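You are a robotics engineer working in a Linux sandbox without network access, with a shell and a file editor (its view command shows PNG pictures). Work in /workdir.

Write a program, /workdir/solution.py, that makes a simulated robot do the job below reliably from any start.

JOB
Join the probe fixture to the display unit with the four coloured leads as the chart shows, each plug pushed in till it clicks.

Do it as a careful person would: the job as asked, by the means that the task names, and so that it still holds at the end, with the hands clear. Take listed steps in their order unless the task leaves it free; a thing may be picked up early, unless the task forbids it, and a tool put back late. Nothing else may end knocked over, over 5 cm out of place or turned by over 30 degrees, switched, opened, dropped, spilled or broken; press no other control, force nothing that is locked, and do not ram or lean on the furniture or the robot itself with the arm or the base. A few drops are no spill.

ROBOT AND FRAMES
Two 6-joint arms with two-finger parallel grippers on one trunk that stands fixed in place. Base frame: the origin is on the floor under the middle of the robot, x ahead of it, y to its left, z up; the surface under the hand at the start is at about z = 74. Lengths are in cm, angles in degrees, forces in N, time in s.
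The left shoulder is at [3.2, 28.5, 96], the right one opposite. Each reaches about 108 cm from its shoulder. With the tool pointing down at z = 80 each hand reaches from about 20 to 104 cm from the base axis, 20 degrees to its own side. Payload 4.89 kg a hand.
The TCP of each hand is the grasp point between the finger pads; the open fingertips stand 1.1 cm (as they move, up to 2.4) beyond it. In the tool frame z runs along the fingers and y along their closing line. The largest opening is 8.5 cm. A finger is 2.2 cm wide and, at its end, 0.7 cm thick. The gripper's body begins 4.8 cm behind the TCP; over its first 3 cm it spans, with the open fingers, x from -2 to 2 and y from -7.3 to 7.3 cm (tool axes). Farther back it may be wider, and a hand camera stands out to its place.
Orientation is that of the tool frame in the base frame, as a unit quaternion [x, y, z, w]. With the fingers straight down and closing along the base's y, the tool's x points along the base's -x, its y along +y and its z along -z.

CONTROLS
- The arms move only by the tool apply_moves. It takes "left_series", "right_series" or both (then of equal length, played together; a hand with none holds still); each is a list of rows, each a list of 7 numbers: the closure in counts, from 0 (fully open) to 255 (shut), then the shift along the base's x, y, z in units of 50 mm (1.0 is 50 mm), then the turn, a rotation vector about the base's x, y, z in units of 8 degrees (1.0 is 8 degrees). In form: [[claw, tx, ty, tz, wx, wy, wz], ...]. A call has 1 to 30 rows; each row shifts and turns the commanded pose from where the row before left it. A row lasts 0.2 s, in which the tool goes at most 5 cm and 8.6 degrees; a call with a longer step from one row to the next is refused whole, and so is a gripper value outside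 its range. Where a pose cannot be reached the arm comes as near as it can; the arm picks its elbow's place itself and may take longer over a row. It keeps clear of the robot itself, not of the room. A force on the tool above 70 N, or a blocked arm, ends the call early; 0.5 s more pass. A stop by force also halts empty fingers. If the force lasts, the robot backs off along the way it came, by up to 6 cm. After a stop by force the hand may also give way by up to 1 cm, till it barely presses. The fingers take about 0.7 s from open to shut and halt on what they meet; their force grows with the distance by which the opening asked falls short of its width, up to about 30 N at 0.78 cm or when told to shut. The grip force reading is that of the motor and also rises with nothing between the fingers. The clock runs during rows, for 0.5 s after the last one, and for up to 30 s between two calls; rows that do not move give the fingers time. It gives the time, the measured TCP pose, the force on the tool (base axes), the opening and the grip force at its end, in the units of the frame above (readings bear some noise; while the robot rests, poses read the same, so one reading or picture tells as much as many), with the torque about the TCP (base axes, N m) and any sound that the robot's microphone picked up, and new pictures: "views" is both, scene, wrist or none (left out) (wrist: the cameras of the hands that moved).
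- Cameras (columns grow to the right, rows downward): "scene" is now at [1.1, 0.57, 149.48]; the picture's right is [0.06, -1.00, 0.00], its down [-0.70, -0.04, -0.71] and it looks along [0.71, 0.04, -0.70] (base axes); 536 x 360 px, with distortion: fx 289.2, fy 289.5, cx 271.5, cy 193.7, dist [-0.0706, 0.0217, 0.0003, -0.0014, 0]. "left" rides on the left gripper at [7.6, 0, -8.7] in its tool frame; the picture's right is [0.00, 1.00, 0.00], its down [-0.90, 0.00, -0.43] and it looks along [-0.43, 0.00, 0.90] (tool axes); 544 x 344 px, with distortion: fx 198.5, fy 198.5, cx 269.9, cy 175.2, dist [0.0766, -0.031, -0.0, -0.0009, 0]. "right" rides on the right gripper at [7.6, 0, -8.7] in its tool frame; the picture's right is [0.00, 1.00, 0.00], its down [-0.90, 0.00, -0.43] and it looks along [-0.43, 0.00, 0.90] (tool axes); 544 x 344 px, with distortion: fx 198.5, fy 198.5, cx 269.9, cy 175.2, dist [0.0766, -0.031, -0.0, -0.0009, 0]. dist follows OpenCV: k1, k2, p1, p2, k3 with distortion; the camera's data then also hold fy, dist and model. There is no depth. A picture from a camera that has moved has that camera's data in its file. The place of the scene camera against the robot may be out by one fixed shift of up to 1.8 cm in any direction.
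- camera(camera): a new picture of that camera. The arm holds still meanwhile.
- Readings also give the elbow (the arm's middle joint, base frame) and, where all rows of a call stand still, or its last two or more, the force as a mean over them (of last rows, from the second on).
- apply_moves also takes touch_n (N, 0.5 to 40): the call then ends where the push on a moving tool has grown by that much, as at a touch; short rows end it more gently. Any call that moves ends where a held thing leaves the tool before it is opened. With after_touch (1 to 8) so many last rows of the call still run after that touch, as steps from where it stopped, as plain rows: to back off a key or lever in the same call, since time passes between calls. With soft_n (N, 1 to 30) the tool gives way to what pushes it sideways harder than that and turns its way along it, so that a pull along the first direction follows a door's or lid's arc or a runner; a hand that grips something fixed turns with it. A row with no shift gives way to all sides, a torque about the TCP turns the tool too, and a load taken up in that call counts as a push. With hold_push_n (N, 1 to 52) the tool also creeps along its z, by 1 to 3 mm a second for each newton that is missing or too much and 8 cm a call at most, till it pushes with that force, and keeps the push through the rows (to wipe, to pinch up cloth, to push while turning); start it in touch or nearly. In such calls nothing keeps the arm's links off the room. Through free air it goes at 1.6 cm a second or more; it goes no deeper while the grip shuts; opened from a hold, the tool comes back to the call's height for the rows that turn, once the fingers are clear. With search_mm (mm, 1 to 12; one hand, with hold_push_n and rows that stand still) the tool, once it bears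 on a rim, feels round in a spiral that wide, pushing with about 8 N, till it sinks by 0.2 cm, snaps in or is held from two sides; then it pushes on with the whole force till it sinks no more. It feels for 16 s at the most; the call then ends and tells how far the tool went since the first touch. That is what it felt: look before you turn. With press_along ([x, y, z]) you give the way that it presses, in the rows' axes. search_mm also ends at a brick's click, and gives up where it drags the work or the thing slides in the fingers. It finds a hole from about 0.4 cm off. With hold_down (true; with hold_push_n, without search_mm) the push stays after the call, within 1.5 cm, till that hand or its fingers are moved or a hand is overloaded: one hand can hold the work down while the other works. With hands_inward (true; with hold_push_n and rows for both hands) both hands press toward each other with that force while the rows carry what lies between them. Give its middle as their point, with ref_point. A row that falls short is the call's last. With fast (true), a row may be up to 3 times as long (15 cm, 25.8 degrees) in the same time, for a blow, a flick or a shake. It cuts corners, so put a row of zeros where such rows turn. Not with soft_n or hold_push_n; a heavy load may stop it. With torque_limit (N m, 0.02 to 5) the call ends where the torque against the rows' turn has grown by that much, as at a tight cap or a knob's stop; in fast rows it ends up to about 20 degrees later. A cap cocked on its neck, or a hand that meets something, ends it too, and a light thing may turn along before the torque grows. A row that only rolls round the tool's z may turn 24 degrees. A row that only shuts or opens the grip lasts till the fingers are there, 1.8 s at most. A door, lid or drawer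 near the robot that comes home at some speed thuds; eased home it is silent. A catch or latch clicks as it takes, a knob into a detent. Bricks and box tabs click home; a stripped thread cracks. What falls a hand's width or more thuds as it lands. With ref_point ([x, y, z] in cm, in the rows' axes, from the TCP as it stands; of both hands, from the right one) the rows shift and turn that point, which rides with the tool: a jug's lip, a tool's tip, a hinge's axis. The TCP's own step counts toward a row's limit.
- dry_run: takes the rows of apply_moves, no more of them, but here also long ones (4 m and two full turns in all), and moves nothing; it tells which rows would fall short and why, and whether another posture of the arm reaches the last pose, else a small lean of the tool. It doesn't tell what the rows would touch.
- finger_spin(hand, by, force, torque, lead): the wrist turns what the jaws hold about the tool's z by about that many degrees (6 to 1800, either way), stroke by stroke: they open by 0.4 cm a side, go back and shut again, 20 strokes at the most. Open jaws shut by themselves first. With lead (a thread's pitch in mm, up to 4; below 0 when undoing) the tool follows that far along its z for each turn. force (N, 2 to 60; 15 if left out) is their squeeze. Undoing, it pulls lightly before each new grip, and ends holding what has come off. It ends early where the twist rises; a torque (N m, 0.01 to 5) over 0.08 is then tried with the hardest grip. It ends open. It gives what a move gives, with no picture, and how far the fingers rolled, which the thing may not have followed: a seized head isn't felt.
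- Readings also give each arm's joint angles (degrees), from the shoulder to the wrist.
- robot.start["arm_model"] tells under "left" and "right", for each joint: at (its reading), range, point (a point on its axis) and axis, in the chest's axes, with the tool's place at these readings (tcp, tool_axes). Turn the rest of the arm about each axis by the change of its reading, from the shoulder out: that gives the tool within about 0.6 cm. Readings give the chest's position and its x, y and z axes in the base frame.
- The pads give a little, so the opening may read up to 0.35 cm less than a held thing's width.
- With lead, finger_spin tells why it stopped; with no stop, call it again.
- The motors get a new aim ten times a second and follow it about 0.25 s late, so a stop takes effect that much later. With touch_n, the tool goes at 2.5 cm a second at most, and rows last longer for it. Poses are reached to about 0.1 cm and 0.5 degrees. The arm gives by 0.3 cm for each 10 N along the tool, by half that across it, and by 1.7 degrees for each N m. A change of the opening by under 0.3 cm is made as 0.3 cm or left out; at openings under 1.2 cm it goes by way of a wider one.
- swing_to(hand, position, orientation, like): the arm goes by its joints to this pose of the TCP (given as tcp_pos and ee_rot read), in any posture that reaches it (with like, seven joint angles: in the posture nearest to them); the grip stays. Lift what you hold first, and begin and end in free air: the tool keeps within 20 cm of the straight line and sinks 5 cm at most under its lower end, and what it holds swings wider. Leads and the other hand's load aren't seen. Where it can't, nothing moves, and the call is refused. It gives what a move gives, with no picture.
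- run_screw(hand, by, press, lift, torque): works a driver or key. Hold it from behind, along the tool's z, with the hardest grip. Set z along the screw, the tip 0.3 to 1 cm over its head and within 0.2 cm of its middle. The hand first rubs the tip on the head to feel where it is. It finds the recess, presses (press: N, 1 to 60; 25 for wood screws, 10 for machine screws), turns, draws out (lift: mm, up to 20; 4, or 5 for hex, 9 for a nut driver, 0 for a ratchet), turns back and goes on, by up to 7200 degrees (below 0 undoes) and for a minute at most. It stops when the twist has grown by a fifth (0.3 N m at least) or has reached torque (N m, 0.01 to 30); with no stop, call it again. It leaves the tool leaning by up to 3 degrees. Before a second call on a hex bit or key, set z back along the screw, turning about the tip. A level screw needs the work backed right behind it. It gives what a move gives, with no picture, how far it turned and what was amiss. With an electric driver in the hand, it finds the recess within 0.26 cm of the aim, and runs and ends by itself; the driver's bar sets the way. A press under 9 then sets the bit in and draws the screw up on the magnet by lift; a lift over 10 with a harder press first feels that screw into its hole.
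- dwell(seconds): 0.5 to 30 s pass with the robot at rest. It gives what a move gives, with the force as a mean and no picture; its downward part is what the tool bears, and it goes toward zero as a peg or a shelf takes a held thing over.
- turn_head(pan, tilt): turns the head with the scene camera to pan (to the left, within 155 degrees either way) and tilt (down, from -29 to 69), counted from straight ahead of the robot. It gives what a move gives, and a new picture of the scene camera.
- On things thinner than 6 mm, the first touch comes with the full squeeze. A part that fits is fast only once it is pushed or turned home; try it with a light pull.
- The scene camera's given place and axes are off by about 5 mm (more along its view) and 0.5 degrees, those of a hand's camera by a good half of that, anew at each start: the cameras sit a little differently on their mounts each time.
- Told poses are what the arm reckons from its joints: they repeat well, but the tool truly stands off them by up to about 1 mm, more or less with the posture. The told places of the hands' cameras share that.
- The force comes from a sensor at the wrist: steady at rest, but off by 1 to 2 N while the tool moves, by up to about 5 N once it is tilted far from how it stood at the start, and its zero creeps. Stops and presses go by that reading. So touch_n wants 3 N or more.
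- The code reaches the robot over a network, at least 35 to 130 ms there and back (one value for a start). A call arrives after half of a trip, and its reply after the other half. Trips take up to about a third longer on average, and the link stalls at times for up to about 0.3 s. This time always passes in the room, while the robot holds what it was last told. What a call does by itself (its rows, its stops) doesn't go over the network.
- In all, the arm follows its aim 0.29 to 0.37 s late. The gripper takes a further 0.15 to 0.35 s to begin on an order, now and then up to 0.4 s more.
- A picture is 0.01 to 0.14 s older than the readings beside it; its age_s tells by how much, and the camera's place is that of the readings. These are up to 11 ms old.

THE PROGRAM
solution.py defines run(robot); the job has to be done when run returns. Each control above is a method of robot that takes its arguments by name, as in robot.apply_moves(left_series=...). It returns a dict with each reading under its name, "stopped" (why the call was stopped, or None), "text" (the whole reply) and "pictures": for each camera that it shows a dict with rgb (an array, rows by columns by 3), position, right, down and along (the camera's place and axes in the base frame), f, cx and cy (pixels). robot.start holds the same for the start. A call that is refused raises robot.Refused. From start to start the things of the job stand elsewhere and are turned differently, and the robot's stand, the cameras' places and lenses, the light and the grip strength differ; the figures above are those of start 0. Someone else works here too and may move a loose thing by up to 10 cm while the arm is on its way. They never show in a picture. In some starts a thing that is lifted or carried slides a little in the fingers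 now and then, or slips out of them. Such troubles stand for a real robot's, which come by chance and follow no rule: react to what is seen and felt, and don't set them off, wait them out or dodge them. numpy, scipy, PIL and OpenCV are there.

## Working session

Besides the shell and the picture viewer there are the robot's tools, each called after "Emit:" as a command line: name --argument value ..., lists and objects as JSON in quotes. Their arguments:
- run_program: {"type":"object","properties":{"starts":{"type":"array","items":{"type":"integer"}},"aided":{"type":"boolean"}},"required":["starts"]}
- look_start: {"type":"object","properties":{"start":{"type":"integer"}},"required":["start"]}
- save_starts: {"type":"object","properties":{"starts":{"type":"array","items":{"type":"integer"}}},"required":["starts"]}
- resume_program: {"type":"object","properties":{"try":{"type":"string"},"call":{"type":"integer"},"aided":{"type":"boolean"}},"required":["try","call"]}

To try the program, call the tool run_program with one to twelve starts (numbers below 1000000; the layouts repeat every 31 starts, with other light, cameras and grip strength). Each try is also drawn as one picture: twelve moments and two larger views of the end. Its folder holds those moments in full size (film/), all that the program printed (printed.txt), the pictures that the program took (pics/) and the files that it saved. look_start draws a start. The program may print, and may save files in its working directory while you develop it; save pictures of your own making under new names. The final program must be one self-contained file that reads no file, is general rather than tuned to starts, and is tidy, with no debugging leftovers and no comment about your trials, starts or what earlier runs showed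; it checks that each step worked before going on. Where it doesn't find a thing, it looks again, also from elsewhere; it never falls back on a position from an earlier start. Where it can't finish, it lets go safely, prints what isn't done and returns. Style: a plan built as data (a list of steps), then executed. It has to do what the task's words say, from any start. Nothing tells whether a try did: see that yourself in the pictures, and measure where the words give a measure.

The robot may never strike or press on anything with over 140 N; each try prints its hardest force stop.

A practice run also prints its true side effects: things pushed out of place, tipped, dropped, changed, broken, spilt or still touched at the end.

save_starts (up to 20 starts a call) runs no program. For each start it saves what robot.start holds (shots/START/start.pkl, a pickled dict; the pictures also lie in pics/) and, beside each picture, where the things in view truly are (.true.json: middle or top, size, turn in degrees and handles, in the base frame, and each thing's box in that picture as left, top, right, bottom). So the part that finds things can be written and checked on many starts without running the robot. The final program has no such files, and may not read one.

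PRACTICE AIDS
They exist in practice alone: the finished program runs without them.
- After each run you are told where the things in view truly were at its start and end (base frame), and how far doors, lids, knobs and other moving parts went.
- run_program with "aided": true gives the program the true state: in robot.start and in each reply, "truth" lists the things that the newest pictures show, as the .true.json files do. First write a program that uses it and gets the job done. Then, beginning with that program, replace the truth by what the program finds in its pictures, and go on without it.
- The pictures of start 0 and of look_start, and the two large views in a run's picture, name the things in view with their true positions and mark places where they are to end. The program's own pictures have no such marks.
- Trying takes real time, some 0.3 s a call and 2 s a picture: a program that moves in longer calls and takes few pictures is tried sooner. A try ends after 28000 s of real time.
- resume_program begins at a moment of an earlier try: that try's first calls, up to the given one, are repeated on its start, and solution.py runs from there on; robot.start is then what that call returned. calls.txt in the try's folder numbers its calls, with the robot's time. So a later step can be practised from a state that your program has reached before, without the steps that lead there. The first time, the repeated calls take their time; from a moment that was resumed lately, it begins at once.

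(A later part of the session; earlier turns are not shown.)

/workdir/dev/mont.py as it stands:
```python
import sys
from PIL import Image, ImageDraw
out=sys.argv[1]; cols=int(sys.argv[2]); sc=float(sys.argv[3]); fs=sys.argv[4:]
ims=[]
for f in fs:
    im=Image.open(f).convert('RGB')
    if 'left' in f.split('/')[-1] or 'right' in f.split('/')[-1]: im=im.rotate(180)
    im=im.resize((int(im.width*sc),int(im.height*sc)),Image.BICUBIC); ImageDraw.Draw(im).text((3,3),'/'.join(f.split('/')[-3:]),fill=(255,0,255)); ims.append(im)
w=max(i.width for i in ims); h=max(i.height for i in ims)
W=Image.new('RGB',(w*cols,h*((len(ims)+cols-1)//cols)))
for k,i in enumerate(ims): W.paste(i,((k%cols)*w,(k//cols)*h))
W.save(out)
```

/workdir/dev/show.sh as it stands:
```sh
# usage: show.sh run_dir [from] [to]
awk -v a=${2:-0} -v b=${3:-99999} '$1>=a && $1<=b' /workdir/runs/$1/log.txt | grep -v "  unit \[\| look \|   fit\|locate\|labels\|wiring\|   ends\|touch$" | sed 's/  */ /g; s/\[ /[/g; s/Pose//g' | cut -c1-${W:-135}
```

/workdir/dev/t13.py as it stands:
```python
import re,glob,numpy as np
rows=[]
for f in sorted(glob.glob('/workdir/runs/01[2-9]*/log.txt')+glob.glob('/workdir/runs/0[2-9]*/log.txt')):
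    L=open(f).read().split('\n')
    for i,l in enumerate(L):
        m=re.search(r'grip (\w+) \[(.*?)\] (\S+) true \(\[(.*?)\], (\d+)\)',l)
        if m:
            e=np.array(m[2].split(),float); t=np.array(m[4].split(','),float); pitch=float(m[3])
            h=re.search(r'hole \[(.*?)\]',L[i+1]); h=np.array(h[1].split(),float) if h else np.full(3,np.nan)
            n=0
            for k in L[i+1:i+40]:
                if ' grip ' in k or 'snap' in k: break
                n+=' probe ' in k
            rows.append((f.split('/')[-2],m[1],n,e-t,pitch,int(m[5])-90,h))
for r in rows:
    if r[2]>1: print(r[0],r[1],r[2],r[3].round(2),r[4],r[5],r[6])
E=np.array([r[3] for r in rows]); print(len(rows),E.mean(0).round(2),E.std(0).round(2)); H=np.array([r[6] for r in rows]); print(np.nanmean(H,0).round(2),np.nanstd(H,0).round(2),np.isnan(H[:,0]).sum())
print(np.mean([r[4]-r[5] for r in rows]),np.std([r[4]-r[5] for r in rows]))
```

Emit:
run_program --starts '[2,4,5,11]' --aided true

```text
start 2: the program ran to its end; ended at 424 s after 256 calls; force stops 0; side effects: none; picture: runs/015_start2/film.png
truly, at the start (base frame, cm): red lead middle [79.5, 23.3, 74.3]; red plug middle [79.3, 52.9, 74.7], turned 1.0 degrees; red plug middle [79.8, -6.2, 74.7], turned 1.0 degrees; yellow lead middle [61.1, 19.0, 74.3]; yellow plug middle [62.3, 48.6, 74.7], turned -2.0 degrees; yellow plug middle [60.2, -10.5, 74.7], turned -2.0 degrees; blue lead middle [73.1, 6.2, 74.3]; blue plug middle [70.0, 35.6, 74.7], turned -173.0 degrees; blue plug middle [76.9, -23.1, 74.7], turned 7.0 degrees; green lead middle [64.9, 9.3, 74.3]; green plug middle [63.8, 38.9, 74.7], turned -178.0 degrees; green plug middle [66.1, -20.2, 74.7], turned 3.0 degrees
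truly, at the end (base frame, cm): red lead middle [69.2, 13.0, 75.8]; red plug middle [79.3, 30.8, 78.0], turned -48.0 degrees; red plug middle [85.7, 4.9, 78.0], turned 120.0 degrees; yellow lead middle [67.9, 15.6, 76.1]; yellow plug middle [79.9, 26.2, 78.0], turned 98.0 degrees; yellow plug middle [85.7, 9.5, 78.0], turned 92.0 degrees; blue lead middle [69.2, 8.0, 75.6]; blue plug middle [80.6, 21.7, 78.0], turned 96.0 degrees; blue plug middle [85.6, -4.3, 78.0], turned 91.0 degrees; green lead middle [68.8, 5.7, 75.8]; green plug middle [81.3, 17.1, 78.0], turned -77.0 degrees; green plug middle [85.7, 0.3, 78.0], turned 121.0 degrees
All four leads are plugged in as the chart shows.

start 4: the program ran to its end; ended at 484 s after 287 calls; force stops 0; side effects: none; picture: runs/015_start4/film.png
truly, at the start (base frame, cm): red lead middle [66.9, -0.9, 74.4]; red plug middle [68.3, 28.6, 74.7], turned -2.0 degrees; red plug middle [65.5, -30.4, 75.2], turned -91.0 degrees; yellow lead middle [62.3, -9.8, 74.3]; yellow plug middle [57.3, 19.2, 74.7], turned -172.0 degrees; yellow plug middle [68.0, -38.6, 74.7], turned 10.0 degrees; blue lead middle [73.4, -5.4, 74.3]; blue plug middle [73.3, 24.1, 74.7], turned -179.0 degrees; blue plug middle [74.1, -35.0, 74.7], turned 1.0 degrees; green lead middle [64.3, 5.5, 74.5]; green plug middle [64.1, 34.7, 74.7], turned -2.0 degrees; green plug middle [61.2, -23.7, 74.7], turned 175.0 degrees
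truly, at the end (base frame, cm): red lead middle [66.2, 1.8, 75.8]; red plug middle [78.1, 18.8, 77.9], turned 78.0 degrees; red plug middle [80.6, -10.3, 78.0], turned 93.0 degrees; yellow lead middle [64.8, 1.9, 75.7]; yellow plug middle [77.4, 14.2, 78.0], turned 68.0 degrees; yellow plug middle [80.6, -5.7, 78.0], turned 94.0 degrees; blue lead middle [65.8, -3.3, 75.6]; blue plug middle [76.8, 9.7, 78.0], turned 80.0 degrees; blue plug middle [80.7, -19.5, 78.0], turned 93.0 degrees; green lead middle [64.6, -1.3, 76.0]; green plug middle [76.1, 5.2, 78.0], turned -96.0 degrees; green plug middle [80.7, -14.9, 78.0], turned -91.0 degrees
All four leads are plugged in as the chart shows.

start 5: the program ran to its end; ended at 582 s after 362 calls; force stops 0; side effects: none; picture: runs/015_start5/film.png
truly, at the start (base frame, cm): red lead middle [71.2, 12.2, 74.3]; red plug middle [67.6, 41.6, 74.7], turned 8.0 degrees; red plug middle [74.8, -17.1, 74.7], turned 3.0 degrees; yellow lead middle [69.1, -5.8, 74.3]; yellow plug middle [64.3, 23.4, 74.7], turned 127.0 degrees; yellow plug middle [74.3, -34.9, 74.7], turned 10.0 degrees; blue lead middle [73.4, 0.6, 74.4]; blue plug middle [76.4, 29.8, 74.7], turned 175.0 degrees; blue plug middle [70.1, -28.5, 74.7], turned -2.0 degrees; green lead middle [63.2, 5.6, 74.3]; green plug middle [63.5, 35.1, 74.7], turned 179.0 degrees; green plug middle [63.0, -24.0, 74.7], turned 0.0 degrees
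truly, at the end (base frame, cm): red lead middle [71.6, 5.2, 75.6]; red plug middle [88.8, 21.5, 78.0], turned 5.0 degrees; red plug middle [80.6, -5.4, 78.0], turned 93.0 degrees; yellow lead middle [71.5, 4.7, 75.6]; yellow plug middle [89.2, 16.9, 78.0], turned -82.0 degrees; yellow plug middle [80.6, -0.7, 78.0], turned -88.0 degrees; blue lead middle [71.5, 1.4, 75.8]; blue plug middle [89.6, 12.3, 78.0], turned 94.0 degrees; blue plug middle [80.8, -14.5, 78.0], turned 92.0 degrees; green lead middle [70.5, -0.8, 76.0]; green plug middle [90.1, 7.7, 78.0], turned 84.0 degrees; green plug middle [80.7, -9.9, 78.0], turned 92.0 degrees; display unit middle [88.6, -7.5, 83.2], turned -89.0 degrees
join yellow: the yellow plug was lost at its socket
All four leads are plugged in as the chart shows.

start 11: the program ran to its end; ended at 453 s after 265 calls; force stops 0; side effects: none; picture: runs/015_start11/film.png
truly, at the start (base frame, cm): red lead middle [79.3, 13.1, 74.3]; red plug middle [74.7, 42.3, 74.7], turned 9.0 degrees; red plug middle [83.9, -16.1, 74.7], turned 10.0 degrees; yellow lead middle [64.8, -4.0, 74.3]; yellow plug middle [63.3, 25.1, 74.7], turned -3.0 degrees; yellow plug middle [62.5, -32.7, 74.7], turned -22.0 degrees; blue lead middle [73.4, -5.9, 74.3]; blue plug middle [65.4, 21.2, 74.7], turned 38.0 degrees; blue plug middle [72.5, -35.1, 74.7], turned 176.0 degrees; green lead middle [60.7, -12.8, 74.3]; green plug middle [59.1, 16.6, 74.7], turned -174.0 degrees; green plug middle [65.2, -41.6, 74.7], turned 7.0 degrees
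truly, at the end (base frame, cm): red lead middle [69.3, -1.2, 75.7]; red plug middle [80.7, 14.4, 78.0], turned 103.0 degrees; red plug middle [85.6, -10.3, 78.0], turned 92.0 degrees; yellow lead middle [69.0, -1.8, 75.9]; yellow plug middle [81.9, 9.9, 78.0], turned 104.0 degrees; yellow plug middle [85.5, -5.7, 78.0], turned 93.0 degrees; blue lead middle [70.0, -8.6, 75.6]; blue plug middle [83.0, 5.4, 78.0], turned -75.0 degrees; blue plug middle [85.7, -19.5, 78.0], turned -91.0 degrees; green lead middle [69.9, -8.9, 76.0]; green plug middle [84.1, 1.0, 78.0], turned 104.0 degrees; green plug middle [85.6, -14.9, 78.0], turned 91.0 degrees
All four leads are plugged in as the chart shows.
```

```bash
cd /workdir; n=$(grep -n TROUBLE runs/015_start5/log.txt | head -1 | cut -d: -f1); sed -n "$((n-32)),$((n+16))p" runs/015_start5/log.txt | sed 's/  */ /g; s/\[ /[/g; s/Pose//g' | cut -c1-150; python dev/t13.py
```

```text
158.6 #116 LOST ['right']
176.4 #122 ends red [-0.1 -0.1 -0. -0.92] 0.15
176.4 #122 unit left holes [1. 0.02 0.02 0.01] plugs [-0.1 nan nan nan] side [-0.1 -0.02 -0.01 0.01]
181.7 #125 ends yellow [0.02 0. 0.01 0.47] 0.27
181.7 #125 grip left [0.42 0.03 -0.04] 0.64 true ([0.62, -0.01, 0.01], 91)
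181.7 #125 hole [0. -0.01 -0. ]
181.7 #125 probe left yellow 0 0
182.9 #126 trim before [-0.03 -0.02 0.03] [-0.11 0.2 0.01]
183.8 #127 trim after [0.06 -0.04 0. ] [-0.11 0.2 0.01]
186.4 #128 push left 13 -0.65 [-12.7 1.7 3.2] 1.40 [-0.01 0.03]
189.3 #129 | heard: snap
189.3 #129 | touch
189.3 #129 push left 23 -0.07 [-4.1 1. -0.7] 1.40 [0.01 -0.07]
196.6 #135 plugs yellow 1.40 [72. -30.72] -80.00
200.2 #139 fit yellow [-0.34 0.04 -0.01 2.11 4.36 -0.44] 0.00 1.18
200.2 #139 hover 1.49 [72. -31.05 74.75] -83.00 fit [72. -30.71 74.74] -80.89 0.00 true ([71.9, -30.9, 74.7], -81, 90)
200.2 #139 beside {'blue': 5}
204.3 #142 | touch
205.6 #143 pinch right True ([71.94 -30.31 74.75] h-80.9 l20.0 r0.0) [-0.02 -0.01 0.67] 1.35 [-0.1 -1.7 1.2]
218.4 #146 ends red [-0.06 -0. -0. -1.02] 0.10
218.4 #146 unit right holes [0. nan -0. -0.] plugs [nan -0.06 nan nan] side [0.01 -0. 0.01 0.01]
231.1 #150 steady ([90.05 -2.54 93.38] h-64.8 l47.0 r0.1) [-1.3 1.4 22.6]
232.8 #152 ends yellow [-0.44 0.04 -0.16 1.65] 2.86
232.8 #152 grip right [-0.05 0.06 -0.84] 1.93 true ([-0.17, -0.02, -0.74], 93)
232.8 #152 hole [0. -0. 0.04]
232.8 #152 probe right yellow 0 0
234.2 #153 trim before [0.06 0.08 0.06] [-0.21 0.42 -0.23]
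235.1 #154 trim after [0. -0.03 -0.08] [0.31 -0.52 0.15]
237.9 #155 push right 13 -0.52 [-4.7 -4. -0.9] 1.32 [-0.06 -0.06]
240.0 #156 | stopped in row 6 (right hand): the held thing left the tool; the commanded pose is now the measured one
240.0 #156 push right 23 0.32 [-3.9 -1.4 0.2] 0.00 [-0.01 0.16]
241.7 #157 steady end ([90.05 -2.54 93.38] h-65.0 l47.0 r0.2) [-0.9 1.7 22.3]
246.0 #159 TROUBLE join yellow the yellow plug was lost at its socket
253.8 #164 locate fixture [91.6 14.68 6.8 ] 0.69
253.8 #164 locate display [81.98 -6.75 -6.8 ] 0.92
253.8 #164 locate chart [85.88 -41.27 -17.2 ] 0.61
258.6 #166 ends red [-0.06 -0.04 -0. -0.99] 0.10
258.6 #166 ends yellow [-0.06 0.01 -0. -0.97] 0.15
258.6 #166 unit left holes [1.06 nan 0.04 0.03] plugs [-0.06 -0.06 nan nan] side [-0.04 0.01 0.01 0.01]
258.6 #166 check left ['blue', 'green'] {'red': -0.0, 'yellow': 0.03}
265.8 #169 ends yellow [-0.96 -0.22 -0. 0.77] 0.62
265.8 #169 ends red [-0.11 -0.01 -0. -1.02] 0.11
265.8 #169 unit right holes [0.02 nan -0.04 -0.03] plugs [-0.96 -0.11 nan nan] side [-0.18 -0.01 0.01 0.01]
265.8 #169 check right ['yellow', 'green', 'blue'] {'red': 0.08}
269.9 #173 plugs yellow 0.58 [69.47 -6.97] 0.00
269.9 #173 plugs blue 1.42 [68.92 -25.12] -67.00 1.31 [77. 31.08] 70.00
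269.9 #173 plugs green 1.42 [63.32 -23.88] -90.00 1.42 [63.68 35.08] 87.00
271.6 #176 plugs blue 1.42 [68.92 -25.12] -67.00 1.33 [76.92 31. ] 70.00
275.1 #181 fit blue [-0.2 -0.04 -0.01 0.69 2.79 -0.26] 0.01 0.99
013_start13 right 2 [ 0.11  0.08 -0.05] 0.83 1 [-0.    0.03  0.01]
014_start9 right 3 [0.01 0.   0.01] -1.1 0 [0.   0.01 0.03]
81 [-0.15  0.06 -0.  ] [0.12 0.06 0.05]
[ 0.   -0.01  0.02] [0.   0.04 0.04] 1
-0.6196296296296296 0.561432129170833
```

```bash
cd /workdir && python - <<'EOF'
import re,glob,numpy as np
B=[];A=[];P=[]
for f in glob.glob('runs/015*/log.txt'):
    for l in open(f):
        m=re.search(r'trim (before|after) +\[(.*?)\] \[(.*?)\]',l)
        if m: (B if m[1]=='before' else A).append(np.array((m[2]+' '+m[3]).split(),float))
for n,x in (('before',B),('after',A)):
    x=np.array(x); print(n,len(x),x.mean(0).round(2),x.std(0).round(2),np.abs(x).max(0))
EOF
for r in 015_start2 015_start4 015_start5 015_start11; do echo == $r; W=150 sh dev/show.sh $r | grep "pinch.*True\|draw\|lay down\|TROUBLE\|LOST\|stopped\|probe.*0.2\|check\|MOVED\|pop\|thud" | cut -c1-125; done
```

```text
before 34 [ 0.01  0.01 -0.01  0.03  0.07  0.03] [0.06 0.05 0.06 0.16 0.34 0.18] [0.16 0.1  0.13 0.3  1.16 0.56]
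after 34 [ 0.01  0.    0.01 -0.05  0.04  0.06] [0.04 0.03 0.04 0.19 0.22 0.19] [0.09 0.07 0.11 0.4  0.52 0.42]
== 015_start2
236.3 #160 pinch left True ([63.76 38.39 74.75] h87.4 l20.0 r0.0) [-0.1 0.01 0.43] 1.48 [-2. -0.1 2.2]
415.3 #251 check left [] {'red': 0.02, 'yellow': -0.02, 'blue': 0.01, 'green': -0.0}
420.2 #254 check right [] {'yellow': 0.01, 'red': -0.01, 'green': -0.02, 'blue': 0.02}
== 015_start4
243.6 #164 pinch right True ([60.81 -23.38 74.75] h-85.9 l20.0 r0.0) [0.01 -0.11 0.32] 1.39 [0. 1.7 1.3]
412.1 #248 check left [] {'red': 0.01, 'yellow': -0.03, 'blue': 0.01, 'green': 0.02}
418.1 #251 check right ['green'] {'yellow': 0.0, 'red': -0.0, 'blue': -0.0}
428.7 #257 check left [] {'red': 0.0, 'yellow': -0.03, 'blue': 0.02, 'green': 0.01}
434.9 #260 check right [] {'yellow': 0.01, 'red': -0.02, 'green': 0.03, 'blue': -0.02}
450.3 #267 | heard: pop
473.9 #282 check left [] {'red': 0.01, 'yellow': -0.04, 'blue': 0.01, 'green': 0.01}
479.9 #285 check right [] {'yellow': 0.01, 'red': 0.0, 'green': -0.03, 'blue': 0.01}
== 015_start5
158.6 #116 | stopped in row 4 (right hand): the held thing left the tool; the commanded pose is now the measured one
158.6 #116 LOST ['right']
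205.6 #143 pinch right True ([71.94 -30.31 74.75] h-80.9 l20.0 r0.0) [-0.02 -0.01 0.67] 1.35 [-0.1 -1.7 1.2]
240.0 #156 | stopped in row 6 (right hand): the held thing left the tool; the commanded pose is now the measured one
246.0 #159 TROUBLE join yellow the yellow plug was lost at its socket
258.6 #166 check left ['blue', 'green'] {'red': -0.0, 'yellow': 0.03}
265.8 #169 check right ['yellow', 'green', 'blue'] {'red': 0.08}
472.1 #292 draw yellow ([72.23 -3.7 74.3 ] h50.0 l0.0 r0.0) ([66.23 -3.57 74.3 ] h50.0 l0.0 r0.0)
495.3 #308 | stopped in row 3 (right hand): the held thing left the tool; the commanded pose is now the measured one
495.3 #308 LOST ['right']
514.6 #323 | stopped in row 3 (right hand): the held thing left the tool; the commanded pose is now the measured one
514.6 #323 LOST ['right']
572.3 #357 check left [] {'red': 0.01, 'yellow': -0.01, 'blue': 0.01, 'green': -0.01}
578.3 #360 check right [] {'yellow': -0.01, 'red': 0.02, 'green': -0.0, 'blue': -0.01}
== 015_start11
 52.5 #58 lay down right ([77.83 -18.09 74.89] h-83.2 l-0.2 r0.0)
443.7 #260 check left [] {'red': 0.02, 'yellow': -0.01, 'blue': -0.01, 'green': -0.0}
449.6 #263 check right [] {'yellow': 0.03, 'red': -0.04, 'green': -0.01, 'blue': 0.01}
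```

```bash
cd /workdir && awk '$1>=405' runs/015_start4/log.txt | sed 's/  */ /g; s/\[ /[/g; s/Pose//g' | grep -v "locate\|touch$" | cut -c1-150; cat runs/015_start4/printed.txt
```

```text
412.1 #248 ends red [-0.16 -0.13 -0. -1.15] 0.20
412.1 #248 ends yellow [-0.11 -0.04 -0. -0.98] 0.12
412.1 #248 ends blue [-0.14 0.12 -0. -1.54] 0.33
412.1 #248 ends green [-0.14 0.2 -0. -1.58] 0.27
412.1 #248 unit left holes [nan nan 1.13 1.11] plugs [-0.16 -0.11 -0.14 -0.14] side [-0.13 -0.04 0.12 0.2 ]
412.1 #248 check left [] {'red': 0.01, 'yellow': -0.03, 'blue': 0.01, 'green': 0.02}
418.1 #251 ends yellow [-0.05 -0.21 -0. -0.92] 0.18
418.1 #251 ends red [-0.03 -0.08 -0. -0.52] 0.05
418.1 #251 ends green [-0.01 0.05 -0. -1.07] 0.26
418.1 #251 ends blue [0.01 0.19 -0. -1.7 ] 0.40
418.1 #251 unit right holes [nan nan 0.14 nan] plugs [-0.05 -0.03 -0.01 0.01] side [-0.21 -0.08 0.05 0.19]
418.1 #251 check right ['green'] {'yellow': 0.0, 'red': -0.0, 'blue': -0.0}
428.7 #257 ends red [-0.11 -0.1 -0. -1.09] 0.14
428.7 #257 ends yellow [-0.09 -0.01 -0. -1.48] 0.23
428.7 #257 ends blue [-0.14 0.14 -0. -1.54] 0.32
428.7 #257 ends green [-0.14 0.26 -0. -1.65] 0.38
428.7 #257 unit left holes [1.02 nan 1.16 1.1 ] plugs [-0.11 -0.09 -0.14 -0.14] side [-0.1 -0.01 0.14 0.26]
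428.7 #257 check left [] {'red': 0.0, 'yellow': -0.03, 'blue': 0.02, 'green': 0.01}
434.9 #260 ends yellow [-0.08 -0.2 -0. -1.4 ] 0.32
434.9 #260 ends red [-0.03 -0.08 -0. -0.5 ] 0.03
434.9 #260 ends green [-0.04 0.05 -0. -1.57] 0.37
434.9 #260 ends blue [0.04 0.18 -0. -1.17] 0.25
434.9 #260 unit right holes [nan nan nan nan] plugs [-0.08 -0.03 -0.04 0.04] side [-0.2 -0.08 0.05 0.18]
434.9 #260 check right [] {'yellow': 0.01, 'red': -0.02, 'green': 0.03, 'blue': -0.02}
441.2 #263 pinch right False ([80.02 -14.76 77.98] h-0.0 l20.0 r0.0) [0. -0.06 -0.04] 1.39 [-2. -1.8 0.5]
448.7 #266 steady ([89.93 -7.4 93.37] h-65.1 l46.3 r0.7) [0.2 -0.3 22.4]
450.3 #267 | heard: pop
450.3 #268 ends green [0.07 0.1 0.03 0.21] 0.82
450.3 #268 grip right [0.47 0.1 0.03] 0.36 true ([0.65, 0.03, 0.06], 91)
450.3 #268 hole [0. -0.06 0.06]
450.3 #268 probe right green 0 0
451.6 #269 trim before [0. 0.03 0.03] [0.08 0.25 0.23]
452.6 #270 trim after [0.03 0.01 0.04] [0.12 -0.2 -0.25]
455.4 #271 push right 13 -0.56 [-7. 0.4 0.1] 1.39 [0.06 -0.06]
458.2 #272 | heard: snap
458.2 #272 push right 23 0.11 [-3.7 0.1 0.8] 1.39 [0.02 -0.03]
462.1 #274 steady end ([89.92 -7.4 93.37] h-65.3 l46.2 r0.7) [0.6 -0.8 22.2]
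473.9 #282 ends red [-0.16 -0.11 -0. -1.1 ] 0.15
473.9 #282 ends yellow [-0.11 -0.01 -0. -0.98] 0.12
473.9 #282 ends blue [-0.16 0.15 -0. -1.05] 0.29
473.9 #282 ends green [-0.16 0.2 -0. -1.08] 0.17
473.9 #282 unit left holes [nan nan nan 1.] plugs [-0.16 -0.11 -0.16 -0.16] side [-0.11 -0.01 0.15 0.2 ]
473.9 #282 check left [] {'red': 0.01, 'yellow': -0.04, 'blue': 0.01, 'green': 0.01}
479.9 #285 ends yellow [-0.08 -0.24 -0. -1.41] 0.31
479.9 #285 ends red [-0.03 -0.11 -0. -0.49] 0.03
479.9 #285 ends green [0.04 0.01 -0. -1.04] 0.19
479.9 #285 ends blue [0.04 0.12 -0. -1.08] 0.13
479.9 #285 unit right holes [nan nan nan nan] plugs [-0.08 -0.03 0.04 0.04] side [-0.24 -0.11 0.01 0.12]
479.9 #285 check right [] {'yellow': 0.01, 'red': 0.0, 'green': -0.03, 'blue': 0.01}
All four leads are plugged in as the chart shows.
```

```bash
cd /workdir && W=150 sh dev/show.sh 015_start5 130 160;  W=150 sh dev/show.sh 015_start5 450 560 | grep -v "trim\|steady"
```

```text
136.1 #99 plugs yellow 1.44 [63.8 23.28] 93.00 1.40 [74.4 -34.88] -80.00
140.3 #104 hover 1.50 [63.8 23.23 74.75] 93.00 fit [63.89 23.17 74.74] 92.94 0.01 true ([63.9, 23.3, 74.7], -88, 90)
140.3 #104 beside {'green': 8}
146.3 #108 pinch left False ([63.92 22.78 74.75] h92.9 l20.0 r0.0) [0.03 0. 0.05] 1.40 [-0.4 -0.6 1.2]
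150.3 #111 hover 1.49 [74.2 -35.13 74.75] -83.00 fit [74.22 -34.78 74.74] -80.78 0.01 true ([74.2, -34.8, 74.7], -81, 90)
150.3 #111 beside {}
156.0 #115 pinch right False ([74.16 -34.39 74.75] h-80.8 l20.0 r0.0) [0.07 -0.2 0.18] 1.40 [-0.1 -1.6 1.5]
158.6 #116 | stopped in row 4 (right hand): the held thing left the tool; the commanded pose is now the measured one
158.6 #116 LOST ['right']
451.4 #274 plugs yellow 0.67 [67.05 -6.92] -23.00 0.67 [62.88 1.23] 94.00 0.54 [69.6 -6.48] 4.00
454.4 #277 plugs yellow 0.70 [67.52 -6.75] -13.00 0.67 [62.88 1.23] 94.00
459.2 #281 plugs yellow 0.70 [67.52 -6.75] -13.00 0.67 [62.88 1.23] 94.00
462.1 #284 plugs yellow 1.25 [81.23 -4.1 ] 4.00 1.08 [76.97 -4.2 ] 164.00 0.70 [67.52 -6.75] -13.00 0.67 [62.88 1.23] 94.00
472.1 #292 pinch right False ([72.23 -3.7 74.3 ] h50.0 l0.0 r0.0) [0.06 -0.1 0.14] 0.25 [-0.3 -0.7 0.2]
472.1 #292 draw yellow ([72.23 -3.7 74.3 ] h50.0 l0.0 r0.0) ([66.23 -3.57 74.3 ] h50.0 l0.0 r0.0)
482.8 #298 plugs yellow 1.34 [74.6 0.68] 27.00
487.6 #303 hover 1.49 [74.4 0.57 74.75] 27.00 fit [74.31 0.39 74.74] 26.44 0.00 true ([74.3, 0.4, 74.8], 38, 85)
487.6 #303 beside {}
493.0 #307 pinch right False ([73.95 0.21 74.75] h26.4 l20.0 r0.0) [-0.04 0.07 -0.05] 1.40 [0.1 -1.3 -0.3]
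495.3 #308 | stopped in row 3 (right hand): the held thing left the tool; the commanded pose is now the measured one
495.3 #308 LOST ['right']
503.9 #314 plugs yellow 1.33 [74.28 0.2 ] 30.00 0.69 [62.52 -6.6 ] -164.00 0.59 [63.25 4.33] 50.00
506.9 #318 hover 1.49 [74.2 0. 74.75] 27.00 fit [74.05 -0.04 74.74] 29.47 0.00 true ([74.0, 0.0, 74.8], 41, 85)
506.9 #318 beside {}
512.5 #322 pinch right False ([73.7 -0.24 74.75] h29.5 l20.0 r0.0) [-0.01 0.08 -0.05] 1.40 [0.2 -1.1 -0.2]
514.6 #323 | stopped in row 3 (right hand): the held thing left the tool; the commanded pose is now the measured one
514.6 #323 LOST ['right']
521.5 #329 plugs yellow 1.35 [74.28 -0.48] 27.00 0.67 [62.42 -6.92] -23.00 0.60 [63.1 4.18] 50.00
524.4 #333 hover 1.49 [74. -0.63 74.75] 27.00 fit [73.95 -0.78 74.74] 29.48 0.00 true ([73.9, -0.8, 74.8], 40, 85)
524.4 #333 beside {}
529.8 #337 pinch right False ([73.6 -0.98 74.75] h29.5 l20.0 r0.0) [-0.04 -0.02 -0.05] 1.40 [0.7 -1.1 0.1]
537.8 #340 unit right holes [0.02 nan nan nan] plugs [nan -0.01 0.08 0.11] side [-0.1 -0.12 0. 0.14]
551.5 #346 grip right [0.45 0.08 0.04] -4.65 true ([0.45, 0.02, 0.16], 85)
551.5 #346 hole [0. -0.11 0.03]
551.5 #346 probe right yellow 0 0
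556.6 #349 push right 13 -0.52 [-4.9 -0.3 -1.3] 1.40 [0.08 -0.05]
559.3 #350 | heard: snap
559.3 #350 push right 23 0.14 [-3.3 -2.2 -0.2] 1.40 [0.06 -0.05]
```

```bash
cd /workdir && cat > dev/pic.py <<'EOF'
import sys,glob,os
def pic(run,call):
    calls=[l.split() for l in open(f'/workdir/runs/{run}/calls.txt')]
    cams=[int(c[0]) for c in calls if c[-1] in('camera','turn_head')]
    files=sorted((f for f in glob.glob(f'/workdir/runs/{run}/pics/*.png') if not os.path.basename(f).startswith('000')),key=lambda f:int(os.path.basename(f).split('_')[0]))
    return files[cams.index(call)]
if __name__=='__main__': print(*[pic(sys.argv[1],int(c)) for c in sys.argv[2:]])
EOF
python dev/mont.py v/a.png 2 1.1 $(python dev/pic.py 015_start5 139 152 169 173 284 303)
```

```text
(no output)
```

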